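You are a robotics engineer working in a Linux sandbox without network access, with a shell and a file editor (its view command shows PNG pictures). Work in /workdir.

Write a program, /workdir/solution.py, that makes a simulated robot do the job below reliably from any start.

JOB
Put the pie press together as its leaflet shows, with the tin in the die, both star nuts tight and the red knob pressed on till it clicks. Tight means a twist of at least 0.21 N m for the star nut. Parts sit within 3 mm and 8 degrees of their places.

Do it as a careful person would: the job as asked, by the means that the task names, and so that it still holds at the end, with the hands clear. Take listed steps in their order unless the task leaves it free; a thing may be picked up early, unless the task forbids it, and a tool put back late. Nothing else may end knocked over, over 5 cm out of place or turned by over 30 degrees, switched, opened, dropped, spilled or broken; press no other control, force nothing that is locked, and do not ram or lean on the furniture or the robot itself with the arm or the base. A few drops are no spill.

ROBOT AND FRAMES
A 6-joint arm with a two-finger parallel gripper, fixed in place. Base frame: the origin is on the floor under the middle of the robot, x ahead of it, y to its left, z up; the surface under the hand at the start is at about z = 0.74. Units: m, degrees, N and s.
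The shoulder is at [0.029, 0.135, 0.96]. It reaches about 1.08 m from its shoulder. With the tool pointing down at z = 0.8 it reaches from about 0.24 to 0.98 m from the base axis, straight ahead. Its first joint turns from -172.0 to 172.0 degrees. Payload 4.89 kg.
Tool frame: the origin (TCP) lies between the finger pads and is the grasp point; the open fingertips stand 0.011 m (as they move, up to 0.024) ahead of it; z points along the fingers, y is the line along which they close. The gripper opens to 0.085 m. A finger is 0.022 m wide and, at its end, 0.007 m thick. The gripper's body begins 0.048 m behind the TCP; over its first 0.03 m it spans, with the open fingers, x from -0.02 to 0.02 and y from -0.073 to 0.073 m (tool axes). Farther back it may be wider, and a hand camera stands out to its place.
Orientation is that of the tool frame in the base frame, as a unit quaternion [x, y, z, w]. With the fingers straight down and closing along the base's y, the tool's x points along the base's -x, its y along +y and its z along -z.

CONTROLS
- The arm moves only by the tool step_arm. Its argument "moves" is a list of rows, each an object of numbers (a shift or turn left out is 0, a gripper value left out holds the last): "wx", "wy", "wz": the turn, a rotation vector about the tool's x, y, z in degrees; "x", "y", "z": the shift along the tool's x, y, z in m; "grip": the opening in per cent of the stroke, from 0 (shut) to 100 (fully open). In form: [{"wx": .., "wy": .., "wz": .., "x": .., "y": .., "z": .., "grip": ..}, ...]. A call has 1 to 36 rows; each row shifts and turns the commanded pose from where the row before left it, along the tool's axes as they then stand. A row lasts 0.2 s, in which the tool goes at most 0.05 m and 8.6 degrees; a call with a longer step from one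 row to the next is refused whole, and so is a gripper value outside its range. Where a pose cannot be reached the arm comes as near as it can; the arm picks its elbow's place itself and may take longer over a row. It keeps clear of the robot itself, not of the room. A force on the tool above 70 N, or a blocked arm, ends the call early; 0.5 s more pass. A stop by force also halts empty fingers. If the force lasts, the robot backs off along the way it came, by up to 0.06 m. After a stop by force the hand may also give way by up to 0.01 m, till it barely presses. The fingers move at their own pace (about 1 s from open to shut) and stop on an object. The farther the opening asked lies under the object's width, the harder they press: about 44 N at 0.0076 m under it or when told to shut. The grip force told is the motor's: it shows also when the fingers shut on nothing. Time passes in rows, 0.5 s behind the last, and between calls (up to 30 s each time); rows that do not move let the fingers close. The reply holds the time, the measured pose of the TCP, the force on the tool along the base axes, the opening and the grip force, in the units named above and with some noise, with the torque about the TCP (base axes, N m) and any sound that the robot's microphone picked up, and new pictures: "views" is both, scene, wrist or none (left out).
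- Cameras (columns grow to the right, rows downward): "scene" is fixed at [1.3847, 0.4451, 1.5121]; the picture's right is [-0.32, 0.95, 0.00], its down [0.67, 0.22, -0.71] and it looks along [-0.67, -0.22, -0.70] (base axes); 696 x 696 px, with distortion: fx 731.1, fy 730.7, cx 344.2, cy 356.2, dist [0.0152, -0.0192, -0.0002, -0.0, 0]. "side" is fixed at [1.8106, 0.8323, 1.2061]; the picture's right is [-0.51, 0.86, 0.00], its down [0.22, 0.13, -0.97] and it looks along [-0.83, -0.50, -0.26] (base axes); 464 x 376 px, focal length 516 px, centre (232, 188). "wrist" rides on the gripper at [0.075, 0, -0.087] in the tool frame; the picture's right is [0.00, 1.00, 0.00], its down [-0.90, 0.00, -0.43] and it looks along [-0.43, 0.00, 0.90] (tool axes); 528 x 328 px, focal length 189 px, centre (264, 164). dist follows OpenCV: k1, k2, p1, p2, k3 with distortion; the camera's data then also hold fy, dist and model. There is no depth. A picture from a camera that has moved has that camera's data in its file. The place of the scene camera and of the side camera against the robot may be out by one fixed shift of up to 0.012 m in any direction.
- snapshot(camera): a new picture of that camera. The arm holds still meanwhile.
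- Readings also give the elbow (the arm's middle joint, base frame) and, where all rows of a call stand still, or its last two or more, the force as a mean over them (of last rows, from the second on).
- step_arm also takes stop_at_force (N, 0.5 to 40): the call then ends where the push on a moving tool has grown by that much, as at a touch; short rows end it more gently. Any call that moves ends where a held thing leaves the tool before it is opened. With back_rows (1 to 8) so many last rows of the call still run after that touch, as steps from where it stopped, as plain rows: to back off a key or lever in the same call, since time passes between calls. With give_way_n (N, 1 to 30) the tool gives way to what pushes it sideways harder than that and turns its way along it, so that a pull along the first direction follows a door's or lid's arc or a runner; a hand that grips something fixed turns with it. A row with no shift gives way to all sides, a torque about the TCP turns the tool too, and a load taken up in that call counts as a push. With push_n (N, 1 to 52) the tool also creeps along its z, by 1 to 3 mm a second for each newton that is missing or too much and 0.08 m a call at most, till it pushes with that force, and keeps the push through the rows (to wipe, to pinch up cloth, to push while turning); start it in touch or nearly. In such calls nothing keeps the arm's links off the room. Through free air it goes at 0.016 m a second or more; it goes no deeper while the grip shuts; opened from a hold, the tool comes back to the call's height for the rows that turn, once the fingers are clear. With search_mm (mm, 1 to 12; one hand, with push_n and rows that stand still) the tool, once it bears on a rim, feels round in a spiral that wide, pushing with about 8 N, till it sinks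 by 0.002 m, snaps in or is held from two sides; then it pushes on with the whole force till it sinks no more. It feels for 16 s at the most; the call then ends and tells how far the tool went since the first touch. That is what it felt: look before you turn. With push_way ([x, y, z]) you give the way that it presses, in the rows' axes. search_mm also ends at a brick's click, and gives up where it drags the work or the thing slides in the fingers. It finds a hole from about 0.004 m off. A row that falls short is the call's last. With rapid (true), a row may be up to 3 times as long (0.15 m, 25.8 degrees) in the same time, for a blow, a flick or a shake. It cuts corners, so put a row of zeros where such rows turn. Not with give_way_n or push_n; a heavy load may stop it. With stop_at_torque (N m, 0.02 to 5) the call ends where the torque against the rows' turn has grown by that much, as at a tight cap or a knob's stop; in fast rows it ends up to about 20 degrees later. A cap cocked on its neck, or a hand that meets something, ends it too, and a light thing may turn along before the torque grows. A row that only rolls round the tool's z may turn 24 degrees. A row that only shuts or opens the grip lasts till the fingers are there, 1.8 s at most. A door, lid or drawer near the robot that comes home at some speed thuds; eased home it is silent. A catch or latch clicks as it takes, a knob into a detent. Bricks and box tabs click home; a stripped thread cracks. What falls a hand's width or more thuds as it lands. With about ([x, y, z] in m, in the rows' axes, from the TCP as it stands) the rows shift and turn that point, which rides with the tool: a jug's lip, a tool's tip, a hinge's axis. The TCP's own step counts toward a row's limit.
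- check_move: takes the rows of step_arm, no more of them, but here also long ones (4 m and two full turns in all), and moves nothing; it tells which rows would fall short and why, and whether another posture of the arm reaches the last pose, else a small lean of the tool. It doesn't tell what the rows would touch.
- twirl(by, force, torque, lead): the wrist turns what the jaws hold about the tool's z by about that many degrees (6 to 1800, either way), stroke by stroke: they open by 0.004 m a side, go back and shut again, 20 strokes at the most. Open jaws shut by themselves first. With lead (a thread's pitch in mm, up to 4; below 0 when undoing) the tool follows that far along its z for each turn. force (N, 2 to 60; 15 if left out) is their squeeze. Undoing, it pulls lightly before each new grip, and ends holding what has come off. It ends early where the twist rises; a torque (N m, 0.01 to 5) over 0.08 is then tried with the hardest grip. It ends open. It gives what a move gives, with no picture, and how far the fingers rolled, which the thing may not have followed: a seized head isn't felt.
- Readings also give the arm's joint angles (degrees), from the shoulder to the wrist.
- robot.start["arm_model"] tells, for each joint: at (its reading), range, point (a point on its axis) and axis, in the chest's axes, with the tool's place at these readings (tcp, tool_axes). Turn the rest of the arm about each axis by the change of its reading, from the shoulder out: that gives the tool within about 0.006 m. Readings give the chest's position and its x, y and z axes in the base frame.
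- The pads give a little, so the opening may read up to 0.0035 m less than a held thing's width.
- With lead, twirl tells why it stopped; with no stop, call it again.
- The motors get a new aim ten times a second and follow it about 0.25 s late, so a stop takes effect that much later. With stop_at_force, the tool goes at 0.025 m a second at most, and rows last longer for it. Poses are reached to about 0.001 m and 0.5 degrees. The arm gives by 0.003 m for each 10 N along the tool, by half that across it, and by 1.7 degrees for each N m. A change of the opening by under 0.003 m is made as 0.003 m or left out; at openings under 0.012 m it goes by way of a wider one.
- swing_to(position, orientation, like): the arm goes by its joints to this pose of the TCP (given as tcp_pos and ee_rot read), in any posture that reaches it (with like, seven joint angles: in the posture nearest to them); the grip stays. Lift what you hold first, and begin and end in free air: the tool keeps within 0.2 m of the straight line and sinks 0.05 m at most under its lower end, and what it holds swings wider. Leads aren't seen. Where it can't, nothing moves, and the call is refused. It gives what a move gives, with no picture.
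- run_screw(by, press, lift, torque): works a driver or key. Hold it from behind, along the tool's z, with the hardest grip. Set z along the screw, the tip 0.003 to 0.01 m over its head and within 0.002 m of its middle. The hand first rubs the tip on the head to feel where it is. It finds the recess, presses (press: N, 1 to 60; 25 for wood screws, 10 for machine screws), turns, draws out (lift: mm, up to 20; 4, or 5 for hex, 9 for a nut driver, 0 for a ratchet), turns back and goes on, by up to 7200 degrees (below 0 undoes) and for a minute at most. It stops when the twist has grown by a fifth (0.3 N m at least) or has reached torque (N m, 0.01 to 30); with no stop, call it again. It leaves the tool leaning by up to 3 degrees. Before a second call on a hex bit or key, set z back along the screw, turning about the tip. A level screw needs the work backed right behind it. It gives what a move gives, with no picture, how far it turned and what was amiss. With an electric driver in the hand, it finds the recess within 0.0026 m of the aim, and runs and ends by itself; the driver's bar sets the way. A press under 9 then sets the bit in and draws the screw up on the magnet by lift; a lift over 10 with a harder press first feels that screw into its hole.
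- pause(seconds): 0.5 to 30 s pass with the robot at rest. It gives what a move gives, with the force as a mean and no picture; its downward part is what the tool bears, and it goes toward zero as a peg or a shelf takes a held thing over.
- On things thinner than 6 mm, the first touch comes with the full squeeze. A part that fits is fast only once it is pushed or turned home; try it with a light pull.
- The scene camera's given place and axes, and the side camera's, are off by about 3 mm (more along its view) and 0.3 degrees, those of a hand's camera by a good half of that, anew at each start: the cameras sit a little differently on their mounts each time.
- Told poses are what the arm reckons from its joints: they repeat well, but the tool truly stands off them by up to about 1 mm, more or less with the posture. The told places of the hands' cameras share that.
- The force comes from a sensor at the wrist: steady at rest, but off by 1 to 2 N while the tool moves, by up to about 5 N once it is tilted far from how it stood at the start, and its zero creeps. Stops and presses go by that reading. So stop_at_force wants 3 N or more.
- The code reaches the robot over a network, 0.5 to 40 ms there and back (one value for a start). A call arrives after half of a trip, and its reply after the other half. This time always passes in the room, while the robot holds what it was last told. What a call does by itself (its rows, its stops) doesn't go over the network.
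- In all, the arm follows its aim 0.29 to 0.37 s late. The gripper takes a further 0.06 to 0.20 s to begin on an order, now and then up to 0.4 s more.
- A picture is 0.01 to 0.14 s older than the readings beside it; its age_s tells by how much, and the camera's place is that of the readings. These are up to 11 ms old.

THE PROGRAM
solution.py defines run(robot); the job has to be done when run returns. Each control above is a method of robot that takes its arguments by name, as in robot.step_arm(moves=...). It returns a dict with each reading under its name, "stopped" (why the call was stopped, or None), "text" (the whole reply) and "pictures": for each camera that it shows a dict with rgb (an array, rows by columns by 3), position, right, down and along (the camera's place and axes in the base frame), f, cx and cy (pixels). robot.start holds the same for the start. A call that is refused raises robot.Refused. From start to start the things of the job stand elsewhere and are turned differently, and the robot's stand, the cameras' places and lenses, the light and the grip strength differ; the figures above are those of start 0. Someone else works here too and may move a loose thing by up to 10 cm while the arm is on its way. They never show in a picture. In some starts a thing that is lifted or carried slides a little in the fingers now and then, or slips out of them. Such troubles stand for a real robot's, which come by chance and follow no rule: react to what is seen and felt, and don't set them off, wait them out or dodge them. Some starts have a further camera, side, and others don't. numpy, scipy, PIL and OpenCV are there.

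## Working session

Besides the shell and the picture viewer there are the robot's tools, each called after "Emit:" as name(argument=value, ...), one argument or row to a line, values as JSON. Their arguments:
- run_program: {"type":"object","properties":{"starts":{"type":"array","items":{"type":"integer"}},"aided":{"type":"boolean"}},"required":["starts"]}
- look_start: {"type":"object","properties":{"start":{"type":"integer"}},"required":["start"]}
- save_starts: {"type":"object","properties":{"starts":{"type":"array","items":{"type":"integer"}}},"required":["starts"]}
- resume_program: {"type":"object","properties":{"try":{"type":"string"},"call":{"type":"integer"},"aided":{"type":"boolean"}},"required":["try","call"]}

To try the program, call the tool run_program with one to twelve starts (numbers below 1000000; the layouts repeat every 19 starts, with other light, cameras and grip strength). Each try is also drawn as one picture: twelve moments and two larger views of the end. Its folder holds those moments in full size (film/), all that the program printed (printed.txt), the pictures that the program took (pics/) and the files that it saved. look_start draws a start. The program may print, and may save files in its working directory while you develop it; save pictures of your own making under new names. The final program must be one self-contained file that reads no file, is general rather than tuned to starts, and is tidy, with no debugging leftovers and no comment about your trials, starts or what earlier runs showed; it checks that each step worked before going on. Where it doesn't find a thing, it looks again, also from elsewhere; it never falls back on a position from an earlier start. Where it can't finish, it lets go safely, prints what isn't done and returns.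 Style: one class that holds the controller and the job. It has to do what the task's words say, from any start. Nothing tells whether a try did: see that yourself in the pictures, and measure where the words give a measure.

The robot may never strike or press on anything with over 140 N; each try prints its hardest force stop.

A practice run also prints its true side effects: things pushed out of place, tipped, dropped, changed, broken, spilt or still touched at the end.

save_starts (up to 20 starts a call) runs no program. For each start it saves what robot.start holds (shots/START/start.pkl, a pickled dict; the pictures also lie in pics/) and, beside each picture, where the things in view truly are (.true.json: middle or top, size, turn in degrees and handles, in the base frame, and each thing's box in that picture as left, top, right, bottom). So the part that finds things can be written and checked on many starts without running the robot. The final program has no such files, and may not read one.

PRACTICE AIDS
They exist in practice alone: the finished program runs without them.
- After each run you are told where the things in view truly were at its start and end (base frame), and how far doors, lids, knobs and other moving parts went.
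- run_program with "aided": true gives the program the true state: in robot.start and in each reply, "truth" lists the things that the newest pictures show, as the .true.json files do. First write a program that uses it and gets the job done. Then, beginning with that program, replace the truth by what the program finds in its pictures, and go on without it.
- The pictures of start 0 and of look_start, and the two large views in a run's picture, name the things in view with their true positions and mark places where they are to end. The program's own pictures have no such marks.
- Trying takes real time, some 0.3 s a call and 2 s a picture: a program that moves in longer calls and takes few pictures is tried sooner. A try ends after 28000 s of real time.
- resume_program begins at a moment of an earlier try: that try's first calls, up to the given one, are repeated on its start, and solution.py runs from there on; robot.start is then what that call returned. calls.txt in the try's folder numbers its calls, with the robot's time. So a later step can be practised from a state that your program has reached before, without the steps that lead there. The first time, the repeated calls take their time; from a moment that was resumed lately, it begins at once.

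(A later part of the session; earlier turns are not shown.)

```bash
cd /workdir && ls && wc -l src/* && cat build.sh exp.sh
```

```text
__pycache__
build.sh
data.py
dev.py
dimfit.py
exp.sh
lib0.py
pics
runs
shots
solution.py
src
src_ctx2
start0
t1.py
t10.py
t11.py
t12.py
t13.py
t14.py
t15.py
t16.py
t17.py
t18.py
t19.py
t2.py
t20.py
t21.py
t22.py
t3.py
t4.py
t5.py
t6.py
t7.py
t8.py
t9.py
tools.py
tracer.py
v
x1.py
x2.py
x3.py
x4.py
   77 src/a_geom.py
  146 src/b_shapes.py
   29 src/c_hand.py
  118 src/d_vision.py
  212 src/e_find.py
  190 src/f_room.py
  621 src/g_job.py
 1393 total
#!/bin/bash
cd /workdir; cat src/[a-z]_*.py > solution.py
[ "$1" = final ] || cat tracer.py >> solution.py
python3 -m py_compile solution.py
#!/bin/bash
# exp.sh file: solution = modules + tracer + experiment(job)
cd /workdir; cat src/[a-z]_*.py tracer.py $1 > solution.py; echo 'PiePress.run = experiment' >> solution.py; python3 -m py_compile solution.py
```

```bash
cd /workdir && cat src/a_geom.py src/b_shapes.py src/c_hand.py
```

```text
"""Puts the pie press together, following its leaflet.

The parts are known by their shapes. They are found in the pictures by colour and outline, measured
closely with the wrist camera (which first calibrates itself on the press), fitted by feel, and
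checked by depth, force, sound and sight.

Lengths are in metres and angles in degrees; the tables of shapes are in millimetres.
Poses are 4 x 4 matrices. A part's own frame has its origin in the middle of its underside.
"""
from types import SimpleNamespace as Record

import cv2
import numpy as np
from scipy import ndimage, spatial
from scipy.spatial.transform import Rotation

MM = 0.001
UP = np.array([0.0, 0.0, 1.0])
TABLE = 0.74


# ---------------------------------------------------------------------------- poses

def pose(position=(0, 0, 0), turn=(0, 0, 0)):
    """A pose from a position and a rotation vector."""
    out = np.eye(4)
    out[:3, :3] = Rotation.from_rotvec(np.array(turn, float), degrees=True).as_matrix()
    out[:3, 3] = position
    return out


def standing(x, y, z, yaw=0.0):
    return pose((x, y, z), (0, 0, yaw))


def inverse(frame):
    out = np.eye(4)
    out[:3, :3] = frame[:3, :3].T
    out[:3, 3] = -frame[:3, :3].T @ frame[:3, 3]
    return out


def apply(frame, points):
    return np.asarray(points, float) @ frame[:3, :3].T + frame[:3, 3]


def shifted(frame, shift):
    out = frame.copy()
    out[:3, 3] += shift
    return out


def turn_of(frame):
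    return Rotation.from_matrix(frame[:3, :3]).as_rotvec(degrees=True)


def yaw_of(frame):
    return np.degrees(np.arctan2(frame[1, 0], frame[0, 0]))


def tilt_of(frame):
    return np.degrees(np.arccos(np.clip(frame[2, 2], -1, 1)))


def wrap(angle, period=360.0):
    return (angle + period / 2) % period - period / 2


def unit(vectors):
    return vectors / (np.linalg.norm(vectors, axis=-1, keepdims=True) + 1e-12)


def apart(a, b):
    """The level distance between two poses."""
    return np.linalg.norm(a[:2, 3] - b[:2, 3])


# ---------------------------------------------------------------------------- shapes

CELL = 0.25  # mm, the grain of the look-up images that tell a solid's inside


def raster(outline, holes=()):
    """A test for points (in mm) that lie well inside an outline and outside its round holes."""
    low = np.min(outline, axis=0) - 1
    size = ((np.max(outline, axis=0) + 1 - low) / CELL).astype(int) + 1
    image = np.zeros(size[::-1], np.uint8)
    cv2.fillPoly(image, [np.round((outline - low) / CELL).astype(np.int32)], 1)
    for x, y, radius in holes:
        cv2.circle(image, [int(round(c)) for c in ((x, y) - low) / CELL], int(radius / CELL), 0, -1)
    image = cv2.erode(image, np.ones((5, 5), np.uint8)).astype(bool)

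    def inside(a, b):
        column = np.clip((a - low[0]) / CELL + 0.5, 0, size[0] - 1).astype(int)
        row = np.clip((b - low[1]) / CELL + 0.5, 0, size[1] - 1).astype(int)
        return image[row, column]
    return inside


def circle(radius, spacing=1.5):
    """Outward directions round a circle."""
    angles = np.linspace(0, 2 * np.pi, int(np.clip(2 * np.pi * radius / spacing, 20, 72)), endpoint=False)
    return np.stack([np.cos(angles), np.sin(angles), 0 * angles], axis=1)


def edge(points, normal_a, normal_b, crease):
    """Points on the line between two faces. A crease always shows, another edge only as an outline."""
    normal_a, normal_b = np.broadcast_to(normal_a, points.shape), np.broadcast_to(normal_b, points.shape)
    return np.column_stack([points * MM, unit(np.cross(normal_a, normal_b)), normal_a, normal_b,
                            np.full(len(points), float(crease))])


def lathe(profile, creases, x=0.0):
    """A solid of revolution. The (radius, height) profile runs up the outside and down the bore."""
    profile = np.array(profile, float)
    centre = np.array([x, 0.0, 0.0])
    sides = np.roll(profile, -1, axis=0) - profile
    normals = unit(np.stack([sides[:, 1], -sides[:, 0]], axis=1))
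    edges = []
    for i, (radius, height) in enumerate(profile):
        if radius > 0:
            out = circle(radius)
            before, after = (out * n[0] + UP * n[1] for n in (normals[i - 1], normals[i]))
            edges.append(edge(centre + out * radius + UP * height, before, after, i in creases))
    section = raster(np.where(profile[:, :1] == 0, profile - (2, 0), profile))
    return Record(edges=edges, walls=[(x, a, a + s) for a, s in zip(profile, sides) if s[1] > 2.5],
                  inside=lambda p: section(np.hypot(p[..., 0] - x, p[..., 1]), p[..., 2]))


def prism(outline, bottom, top, holes=(), spacing=3.0, crease=True):
    """An upright prism on an anticlockwise outline, with round holes (x, y, radius) through it."""
    ring = np.vstack([outline, outline[:1]])
    along = np.append(0, np.cumsum(np.linalg.norm(np.diff(ring, axis=0), axis=1)))

    def at(s):
        return np.stack([np.interp(s % along[-1], along, ring[:, k]) for k in (0, 1)] + [0 * s], axis=1)
    steps = np.arange(spacing / 2, along[-1], spacing)
    out = np.cross(unit(at(steps + 0.2) - at(steps - 0.2)), UP)
    edges = [edge(at(steps) + UP * top, out, UP, crease), edge(at(steps) + UP * bottom, out, -UP, False)]
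    for x, y, radius in holes:
        out = circle(radius)
        edges += [edge((x, y, height) + out * radius, -out, face, True)
                  for height, face in ((top - 0.5, UP), (bottom + 0.5, -UP))]
    section = raster(outline, holes)
    return Record(edges=edges, walls=[], inside=lambda p: (
        section(p[..., 0], p[..., 1]) & (p[..., 2] > bottom + 0.4) & (p[..., 2] < top - 0.4)))


def rounded(corners, radius):
    """The outline of a convex polygon with rounded corners, from the middles of its corner arcs."""
    rim = np.array(corners, float)[:, None] + radius * circle(50)[:, :2]
    return cv2.convexHull(rim.reshape(-1, 2).astype(np.float32))[:, 0].astype(float)


def mirrored(*corners):
    return [(sx * x, sy * y) for x, y in corners for sx in (1, -1) for sy in (1, -1)]


def star(mean, depth):
    angles = np.linspace(0, 2 * np.pi, 120, endpoint=False)
    return (mean + depth * np.cos(6 * angles))[:, None] * np.stack([np.cos(angles), np.sin(angles)], axis=1)


def shape(*solids, **facts):
    edges = np.vstack([e for solid in solids for e in solid.edges])
    return Record(solids=solids, edges=edges, height=edges[:, 2].max(), **facts)


POST = 72.0
POST_PROFILE = [(0, 19.5), (5.8, 19.5), (5.8, 117.3), (3.65, 124.4), (3.65, 139.3), (3, 140), (0, 140)]
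SHAPES = {
    'base': shape(prism(rounded(mirrored((94.3, 49.4)), 1), 4, 16.2, crease=False),
                  lathe([(21.7, 19.5), (25.9, 19.5), (25.9, 25), (21.7, 24.4)], (2, 3)),
                  lathe(POST_PROFILE, (5,), POST), lathe(POST_PROFILE, (5,), -POST)),
    'die': shape(lathe([(0, 0), (19.7, 0), (19.7, 6), (29.7, 6), (29.7, 36), (26.1, 36), (19.7, 14.3), (0, 14.3)],
                       (4, 5, 6))),
    'tin': shape(lathe([(0, 0), (18.4, 0), (24.8, 20.4), (24.5, 20.4), (18.6, 1.4), (0, 1.4)], (2, 4))),
    'plate': shape(prism(rounded(mirrored((80.9, 8.3), (20, 21.9)), 7), 0, 7.9,
                         [(0, 0, 22.85), (POST, 0, 6.75), (-POST, 0, 6.75)])),
    'punch': shape(lathe([(0, 0), (17, 0), (21.6, 20), (21.6, 36), (5.9, 36), (5.9, 110.4), (3.7, 111), (3.7, 123.2),
                          (3, 124), (0, 124)], (3, 8))),
    'sleeve': shape(lathe([(6.5, 0), (11.5, 0), (11.5, 42.7), (6.5, 42.3)], (2, 3))),
    'crosshead': shape(prism(rounded(mirrored((79.9, 8)), 8), 0, 15.6,
                             [(0, 0, 9.6), (POST, 0, 6.4), (-POST, 0, 6.4)])),
    'bush': shape(lathe([(6.5, 0), (9, 0), (9, 12), (14.65, 12), (14.65, 21.9), (6.8, 21.7)], (4, 5))),
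    'nut': shape(prism(star(14.2, 1.25), 5, 15.8, [(0, 0, 4.25)], 1.5),
                 lathe([(4, 0), (10, 0), (10, 6), (4, 6)], ())),
    'collar': shape(lathe([(6.3, 0), (12.8, 0), (12.8, 11.8), (6.3, 11.6)], (2, 3))),
    'knob': shape(lathe([(4, 0), (11.5, 0), (11.5, 13), (19.5, 18), (19.5, 27.9), (14.8, 33), (6.5, 35), (0, 35),
                         (0, 12), (4, 12)], ())),
}


def visible_edges(model, eye):
    """Points and directions of the edges that show from the point eye, in the shape's own frame."""
    rows = model.edges
    sight = eye - rows[:, :3]
    front_a, front_b = (sight * rows[:, 6:9]).sum(1) > 0, (sight * rows[:, 9:12]).sum(1) > 0
    found = [rows[np.where(rows[:, 12] > 0, front_a | front_b, front_a != front_b), :6]]
    for x, (r0, z0), (r1, z1) in (wall for solid in model.solids for wall in solid.walls):
        ex, ey, ez = eye / MM - (x, 0, 0)
        graze = (r0 + (r1 - r0) / (z1 - z0) * (ez - z0)) / max(np.hypot(ex, ey), 1e-6)
        if abs(graze) < 1:
            count = int((z1 - z0) / 2.5) + 1
            for angle in np.arctan2(ey, ex) + np.array([1, -1]) * np.arccos(graze):
                out = np.array([np.cos(angle), np.sin(angle), 0])
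                start, run = out * r0 + (x, 0, z0), out * (r1 - r0) + UP * (z1 - z0)
                line = start + (np.arange(count)[:, None] + 0.5) / count * run
                found.append(np.column_stack([line * MM, np.tile(unit(run), (count, 1))]))
    found = np.vstack(found)
    found = found[~shadowed(model, found[:, :3], eye)]
    return found[:, :3], found[:, 3:]


RAY_STEPS = np.concatenate([np.arange(1.0, 12), np.arange(12.0, 60, 2), np.arange(60.0, 240, 4)])


def shadowed(model, points, eye):
    """Which points the shape hides from the eye, all in the shape's own frame."""
    rays = points[:, None] / MM + unit(eye - points)[:, None] * RAY_STEPS[:, None]
    return np.any([solid.inside(rays).any(axis=1) for solid in model.solids], axis=0)


# ---------------------------------------------------------------------------- hand and arm

STROKE = 0.085
CAMERA_MOUNT = pose((0.075, 0, -0.087)) @ pose(turn=(0, -25.5, 0)) @ pose(turn=(0, 0, 90))


def per_cent(opening):
    return float(np.clip(opening / STROKE * 100, 0, 100))


def fingertip(width):
    """How far the fingertips stand ahead of the TCP at this opening."""
    return np.sqrt(0.0571 ** 2 - (width / 2 - 0.006) ** 2) - 0.0333


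def hand_boxes(width):
    """The hand as boxes (low corner, high corner) in the tool frame: the pads come first."""
    half, tip = width / 2 / MM, fingertip(width) / MM
    finger = [[(-11, half, tip - 38), (11, half + 7, tip)],
              [(-8, half + 7, tip - 38), (8, half + 14, tip - 4)],
              [(-20, half, tip - 56), (20, half + 15, tip - 37)],
              [(-14, half, tip - 70), (14, half + 34, tip - 38)],
              [(-20, 0, -100), (20, max(half + 32, 68), tip - 66)],
              [(-20, 0, -100), (20, half + 5, tip - 56 if half > 20 else -48)]]
    boxes = [box for (x0, y0, z0), (x1, y1, z1) in finger
             for box in ([(x0, y0, z0), (x1, y1, z1)], [(x0, -y1, z0), (x1, -y0, z1)])]
    return np.array(boxes + [[(-20, -25, -100), (20, 25, -47)]]) * MM
```

```bash
cd /workdir && cat src/d_vision.py src/e_find.py
```

```text
# ---------------------------------------------------------------------------- pictures

def make_view(picture, tool=None, width=STROKE):
    """A picture with its gradients. A wrist picture keeps the tool's pose, a fixed one its own."""
    frame = np.eye(4)
    frame[:3, :3] = Rotation.from_matrix(
        np.column_stack([picture['right'], picture['down'], picture['along']])).as_matrix()
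    frame[:3, 3] = picture['position']
    rgb = cv2.GaussianBlur(picture['rgb'].astype(np.float32), (0, 0), 0.6)
    slopes = [cv2.Scharr(rgb, -1, *axis, scale=1 / 32) for axis in ((1, 0), (0, 1))]
    return Record(rgb=rgb, slopes=slopes, level=cv2.GaussianBlur(rgb.mean(axis=2), (0, 0), 2.0) + 25,
                  camera=frame, tool=tool, width=width, dist=picture.get('dist'),
                  focal=np.array([picture['f'], picture.get('fy', picture['f'])]),
                  centre=np.array([picture['cx'], picture['cy']]) - 0.5)


def project(view, points):
    """The pixels of points given in the camera's frame."""
    flat = points[..., :2] / np.maximum(points[..., 2:], 1e-3)
    if view.dist is not None:
        k1, k2, p1, p2, k3 = view.dist
        r2 = np.minimum((flat ** 2).sum(axis=-1, keepdims=True), 1.5)
        skew = 2 * flat * (flat @ (p2, p1))[..., None] + r2 * (p2, p1)
        flat = flat * (1 + k1 * r2 + k2 * r2 ** 2 + k3 * r2 ** 3) + skew
    return flat * view.focal + view.centre


def sample(image, pixels, how=cv2.INTER_LINEAR):
    """An image's values at a two-dimensional array of pixels."""
    return cv2.remap(image, np.clip(pixels, -9999, 9999).astype(np.float32), None, how,
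                     borderMode=cv2.BORDER_REPLICATE)


def in_sight(view, points):
    """Which points (in the camera's frame) lie in the picture and are not behind the hand."""
    pixels = project(view, points)
    seen = (points[..., 2] > 0.02) & np.all((pixels > 3) & (pixels < np.array(view.rgb.shape[1::-1]) - 4), axis=-1)
    if view.tool is not None:
        mount = inverse(view.tool) @ view.camera
        rays = points @ mount[:3, :3].T + 1e-9
        for low, high in hand_boxes(view.width):
            a, b = (low - MM - mount[:3, 3]) / rays, (high + MM - mount[:3, 3]) / rays
            enter, leave = np.minimum(a, b).max(axis=-1), np.maximum(a, b).min(axis=-1)
            seen &= (enter > leave) | (enter > 1) | (leave < 0)
    return seen


def outline_in(view, model, placed, covers=()):
    """The edges of a shape that a view shows: their points, pixels and normals in the picture.

    placed is the shape's pose in the camera's frame; covers are (shape, pose) pairs that may hide it.
    """
    points, directions = visible_edges(model, inverse(placed)[:3, 3])
    keep = in_sight(view, apply(placed, points))
    for other, where in covers:
        to_other = inverse(where) @ view.camera
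        keep[keep] = ~shadowed(other, apply(to_other @ placed, points[keep]), to_other[:3, 3])
    points, directions = points[keep], directions[keep]
    pixels = project(view, apply(placed, points))
    along = unit(project(view, apply(placed, points + directions * 1e-4)) - pixels)
    return points, pixels, along[:, ::-1] * (1, -1)


def edge_strength(view, pixels, normals):
    """How clearly the picture has an edge with these normals at these pixels, and its contrast."""
    du, dv = (sample(slope, pixels, cv2.INTER_CUBIC) for slope in view.slopes)
    nu, nv = normals[:, None, :1], normals[:, None, 1:]
    across = np.linalg.norm(du * nu + dv * nv, axis=-1)
    lengthwise = np.linalg.norm(dv * nu - du * nv, axis=-1)
    clear = np.maximum(across - 1.5 * lengthwise, 0) / sample(view.level, pixels)
    return clear / (clear + 0.05), across


def find_edges(view, pixels, normals, reach):
    """For each edge point, how far along its normal the picture's edge lies, and how clear that is."""
    steps = np.arange(-reach - 0.25, reach + 0.3, 0.25)
    clear, contrast = edge_strength(view, pixels[:, None] + steps[:, None] * normals[:, None], normals)
    peak = (contrast[:, 1:-1] >= contrast[:, :-2]) & (contrast[:, 1:-1] > contrast[:, 2:])
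    merit = peak * clear[:, 1:-1] * np.exp(-0.5 * (steps[1:-1] / reach) ** 2)
    rows, best = np.arange(len(pixels)), merit.argmax(axis=1) + 1
    before, top, after = (contrast[rows, best + k] for k in (-1, 0, 1))
    between = np.clip(0.5 * (before - after) / np.minimum(before - 2 * top + after, -1e-6), -1, 1)
    return steps[best] + 0.25 * between, clear[rows, best] * peak[rows, best - 1]


def fit(model, views, place, spread, reaches=(4, 2.5, 1.5, 1.5), covers=()):
    """Fits a shape's edges to pictures.

    place(x, view) gives the shape's pose in the camera's frame for the unknowns x, which are expected
    within spread of zero. Returns x, the share of the edges that the pictures confirm, and their number.
    """
    spread = np.array(spread, float)
    x, share, count = np.zeros(len(spread)), 0.0, 0
    for reach in reaches:
        matches = []
        for view in views:
            points, pixels, normals = outline_in(view, model, place(x, view), covers)
            if len(points) > 5:
                offsets, weights = find_edges(view, pixels, normals, reach)
                matches.append((view, points, normals, (pixels * normals).sum(axis=1) + offsets, weights))
        if not matches:
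            return x, 0.0, 0

        def misses(y):
            return np.concatenate([(project(view, apply(place(y, view), points)) * normals).sum(axis=1) - goal
                                   for view, points, normals, goal, _ in matches])
        clear = np.concatenate([match[-1] for match in matches])
        miss = misses(x)
        slopes = np.column_stack([misses(x + step) - miss for step in np.diag(spread * 0.01)]) * 100
        for scale in np.array([0.6, 0.4, 0.3, 0.3]) * reach:
            weights = clear / (1 + (miss / scale) ** 2) ** 2
            step = np.linalg.solve(slopes.T @ (slopes * weights[:, None]) + np.eye(len(x)),
                                   -slopes.T @ (weights * miss) - x / spread)
            x, miss = x + step * spread, miss + slopes @ step
        share, count = np.mean(np.minimum(clear / 0.5, 1) * np.exp(-0.5 * (miss / 0.7) ** 2)), len(miss)
    return x, share, count


# ---------------------------------------------------------------------------- finding things

# Each part's colour, the height of the face that shows it (mm), and the turn after which it looks the same.
LOOKS = {'base': ('green', 18, 180), 'plate': ('light', 8, 180), 'crosshead': ('green', 16, 180),
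         'die': ('grey', 36, 0), 'punch': ('light', 36, 0), 'tin': ('grey', 20, 0), 'knob': ('red', 24, 0),
         'bush': ('brass', 20, 0), 'collar': ('light', 12, 0), 'sleeve': ('dark', 40, 0), 'nut': ('dark', 14, 60)}
# The tilts at which a part can come to rest. Some are the same either way up.
LIES = {'plate': (0,), 'crosshead': (0, 90), 'die': (0, 90, 180), 'punch': (0, 90, 101), 'tin': (0, 75, 180),
        'knob': (0, 64, 90, 180), 'bush': (0, 63, 90, 180), 'collar': (0, 90), 'sleeve': (0, 90), 'nut': (0, 90, 180)}


def is_long(kind):
    return LOOKS[kind][2] == 180


def lying(kind, turn):
    """The pose of a part that is turned so and lies on the level plane, with its middle over the origin."""
    frame = pose(turn=turn)
    corners = apply(frame, SHAPES[kind].edges[:, :3])
    return shifted(frame, -apply(frame, UP * SHAPES[kind].height / 2) * (1, 1, 0) - UP * corners[:, 2].min())


def middle(kind, frame):
    return apply(frame, UP * SHAPES[kind].height / 2)


def moved(kind, frame, shift, turn):
    """A part's pose after a shift and a turn about its middle."""
    centre = middle(kind, frame)
    return pose(centre + shift, turn) @ shifted(frame, -centre)


def settled(kind, frame, level):
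    """The pose, made exact where the part is nearly at a tilt in which it rests, or nearly on the level."""
    miss = min((tilt_of(frame) - tilt for tilt in LIES[kind]), key=abs)
    if abs(miss) < (2 if is_long(kind) else 6):
        frame = moved(kind, frame, 0, unit(np.cross(frame[:3, 2], UP)) * miss)
    gap = apply(frame, SHAPES[kind].edges[:, :3])[:, 2].min() - level
    return shifted(frame, -UP * gap) if gap < 0.003 else frame


def ramp(values, zero, one):
    return np.clip((values - zero) / (one - zero), 0, 1)


def colours(view):
    """For each colour, how well each pixel has it, judged against the wood of the table."""
    if not hasattr(view, 'colours'):
        red, green, blue = np.moveaxis(np.log(view.rgb + 6), -1, 0)
        tones = np.stack([red - green, blue - green, green])
        wood = (tones[0] > 0.1) & (tones[0] < 0.45) & (tones[1] < -0.18) & (tones[1] > -0.62) & (tones[2] > 4)
        typical = np.median(tones[:, wood], axis=1) if wood.sum() > 500 else np.array([0.24, -0.35, 4.95])
        warm, cool, bright = (tones - typical[:, None, None]).astype(np.float32)
        maps = dict(green=ramp(warm, -0.29, -0.37), red=ramp(warm, 0.2, 0.35), brass=ramp(cool, -0.17, -0.32))
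        plain = (1 - maps['green']) * (1 - maps['red']) * (1 - maps['brass'])
        maps['grey'] = plain * ramp(cool, 0.1, 0.22)
        maps['light'] = maps['grey'] * ramp(bright, -0.8, -0.5)
        maps['dark'] = plain * ramp(bright + np.minimum(0.22 - cool, 0.2) * 2, -0.15, -0.55)
        maps['wood'] = (plain - maps['grey']) * ramp(bright, -1.1, -0.7)
        rows, columns = np.mgrid[:view.rgb.shape[0], :view.rgb.shape[1]]
        rays = np.dstack([(np.dstack([columns, rows]) - view.centre) / view.focal, np.ones(rows.shape)])[::2, ::2]
        maps['open'] = cv2.erode(cv2.resize(in_sight(view, rays).astype(np.float32), rows.shape[::-1]), None)
        view.colours = maps
    return view.colours


def colour_at(views, colour, points):
    """How well a two-dimensional array of points has a colour, over the views, and how well they are seen."""
    total, weight = 0.0, 1e-9
    for view in views:
        local = apply(inverse(view.camera), points)
        pixels = project(view, local)
        sharpness = np.minimum(view.focal[0] * MM / np.maximum(np.linalg.norm(local, axis=-1), 0.02), 0.8) ** 2
        seen = sample(colours(view)['open'], pixels) * (local[..., 2] > 0.02) * sharpness
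        total, weight = total + seen * sample(colours(view)[colour], pixels), weight + seen
    return (total / weight).astype(np.float32), weight


def level_grid(centre, radius, step, height):
    ticks = np.arange(-round(radius / step), round(radius / step) + 1) * step
    x, y = np.meshgrid(ticks + centre[0], ticks + centre[1])
    return np.dstack([x, y, np.full(x.shape, height)])


def footprint(model, frame, step):
    """A kernel that weighs what a shape covers from above against a band round it."""
    corners = apply(frame, model.edges[:, :3])[:, :2] / step
    half = int(np.abs(corners).max() + 0.012 / step) + 2
    inner = np.zeros((2 * half + 1,) * 2, np.uint8)
    cv2.fillConvexPoly(inner, np.round((cv2.convexHull(corners.astype(np.float32)) + half) * 16).astype(np.int32),
                       1, shift=4)
    away = ndimage.distance_transform_edt(1 - inner) * step
    band = (away > 0.003) & (away < 0.012)
    return (inner / inner.sum() - band / band.sum()).astype(np.float32)


def peaks(scores, count, spacing, least):
    """The rows and columns of the best local maxima."""
    rows, columns = np.nonzero((scores == ndimage.maximum_filter(scores, int(spacing) | 1)) & (scores > least))
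    found = []
    for k in np.argsort(-scores[rows, columns]):
        if len(found) < count and all(np.hypot(rows[k] - r, columns[k] - c) > spacing / 2 for r, c in found):
            found.append((rows[k], columns[k]))
    return found


def scan(model, views, place, spans, covers=()):
    """The unknowns, on a grid within spans of zero, at which a shape's edges meet the clearest edges."""
    axes = [np.linspace(-span, span, count) for span, count in spans]
    trials = np.stack(np.meshgrid(*axes), axis=-1).reshape(-1, len(spans))
    total, count = np.zeros(len(trials)), 1
    for view in views:
        points, pixels, normals = outline_in(view, model, place(0 * trials[0], view), covers)
        if len(points) > 5:
            some = slice(None, None, len(points) // 150 + 1)
            moved = [project(view, apply(place(step, view), points[some])) - pixels[some]
                     for step in np.diag([span / 10 for span, _ in spans])]
            tried = pixels[some, None] + np.einsum('tk,kpc->ptc', trials / [span / 10 for span, _ in spans], moved)
            total += edge_strength(view, tried, normals[some])[0].sum(axis=0)
            count += len(tried)
    return trials[total.argmax()], total.max() / count


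def refine(kind, views, guesses, span=0.005, covers=()):
    """The pose of a part that rests near one of the guesses, the share of its edges confirmed, and their number."""
    model, period = SHAPES[kind], LOOKS[kind][2]
    turn = 7.0 if is_long(kind) or 5 < tilt_of(guesses[0]) < 175 else 5.0 if period else 0.01
    spans = [(span, 11), (span, 11), (turn, 5 if turn > 5 else 2)]

    def placer(start):
        return lambda x, view: inverse(view.camera) @ moved(kind, start, (x[0], x[1], 0), (0, 0, x[2]))

    def best_of(starts):
        trials = [(*scan(model, views, placer(start), spans, covers), start) for start in starts]
        x, _, start = max(trials, key=lambda trial: trial[1])
        return moved(kind, start, (x[0], x[1], 0), (0, 0, x[2]))
    start = best_of(guesses)
    if period == 60:
        start = best_of([start @ pose(turn=(0, 0, angle)) for angle in range(0, 60, 10)])
    x, share, count = fit(model, views, placer(start), (0.003, 0.003, turn), (2.5, 1.5, 1.5), covers)
    return moved(kind, start, (x[0], x[1], 0), (0, 0, x[2])), share, count


def fit_freely(kind, views, guess, covers=()):
    """Like refine, for a part that may lie at any height and slant."""
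    x, share, count = fit(SHAPES[kind], views, lambda y, view: inverse(view.camera) @ moved(kind, guess, y[:3], y[3:]),
                          [0.006] * 3 + [10] * 3, (8, 6, 4, 3, 2, 1.5, 1.5), covers)
    return moved(kind, guess, x[:3], x[3:]), share, count


def candidates(kind, views, centre, radius, level, tilt=0, count=5, step=0.0025, covers=()):
    """Where a part may lie at this tilt on a level within radius of centre: (merit, pose), the best first."""
    colour, height, _ = LOOKS[kind]
    lie = lying(kind, (tilt, 0, 0) if is_long(kind) else (0, tilt, 0))
    outline = apply(lie, SHAPES[kind].edges[:, :3])
    height = 0.7 * outline[:, 2].max() if tilt else height * MM
    grid = level_grid(centre, radius + np.abs(outline[:, :2]).max() + 0.015, step, level + height)
    image = colour_at(views, 'grey' if tilt and colour == 'light' else colour, grid)[0]
    yaws = np.arange(0, 180, 6) if is_long(kind) else np.arange(0, 360, 15) if tilt % 180 else np.zeros(1)
    scores = np.array([cv2.filter2D(image, -1, footprint(SHAPES[kind], pose(turn=(0, 0, yaw)) @ lie, step))
                       for yaw in yaws])
    best = scores.max(axis=0) * (np.linalg.norm(grid[..., :2] - centre[:2], axis=-1) < radius)
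    found = []
    for row, column in peaks(best, count, 0.03 / step, 0.2):
        likely = yaws[scores[:, row, column] >= best[row, column] * (1 if is_long(kind) else 0.75)]
        guesses = [standing(*grid[row, column, :2], level, yaw) @ lie for yaw in likely]
        near = sorted((view for view in views if in_sight(view, apply(inverse(view.camera), grid[row, column]))),
                      key=lambda view: np.linalg.norm(view.camera[:3, 3] - grid[row, column]) / view.focal[0])[:3]
        frame, share, edges = refine(kind, near, guesses, 0.006, covers)
        if edges > 20:
            foot = apply(frame, SHAPES[kind].edges[outline[:, 2] < 0.007, :3])
            around = foot + 0.012 * unit((foot - middle(kind, frame)) * (1, 1, 0))
            on_wood = ramp(colour_at(near, 'wood', around[None])[0].mean(), 0.1, 0.35)
            found.append((share * min(best[row, column] / 0.45, 1) * (0.6 + 0.4 * on_wood), frame))
    return sorted(found, key=lambda item: -item[0])


def on_leaflet(across, up):
    """Points of the leaflet's slanted face, in a frame under the red disc of its last panel."""
    across, up = (np.ravel(values) for values in np.meshgrid(across, up))
    return np.column_stack([across - 120, (up - 50) * 0.454, up * 0.891]) * MM


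LEAFLET_COLOURS = [('red', on_leaflet((113, 120, 127), (42, 50, 58))),
                   ('green', on_leaflet((60, 70, 170, 180), (21, 27, 74, 80))),
                   ('grey', on_leaflet((-205, 50, 191, 203), (20, 35, 50, 65, 80, 120, 160))),
                   ('grey', on_leaflet(np.arange(-110, 201, 15), (9,))),
                   ('wood', on_leaflet(np.arange(-200, 201, 20), (0,)) - (0, 0.004, 0))]


def find_leaflet(views, centre):
    """The leaflet's pose, or None."""
    def best_of(frames):
        scores = np.mean([colour_at(views, colour, np.array([apply(frame, points) for frame in frames]))[0].mean(1)
                          for colour, points in LEAFLET_COLOURS], axis=0)
        return scores.max(), frames[scores.argmax()]
    grid = level_grid(centre, 0.6, 0.004, TABLE + 0.0445)
    discs = peaks(ndimage.uniform_filter(colour_at(views, 'red', grid)[0], 5), 8, 8, 0.3)
    if not discs:
        return None
    score, frame = best_of([standing(*grid[disc][:2], TABLE, yaw) for disc in discs for yaw in range(0, 360, 3)])
    for size in (0.003, 0.001):
        steps = np.arange(-2, 3) * size
        score, frame = best_of([frame @ standing(x, y, 0, turn * 400) for x in steps for y in steps for turn in steps])
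    return frame if score > 0.6 else None


def find_base(views, centre, radius):
    found = candidates('base', views, centre, radius, TABLE, step=0.005)
    return found[0][1] if found and found[0][0] > 0.4 else None
```

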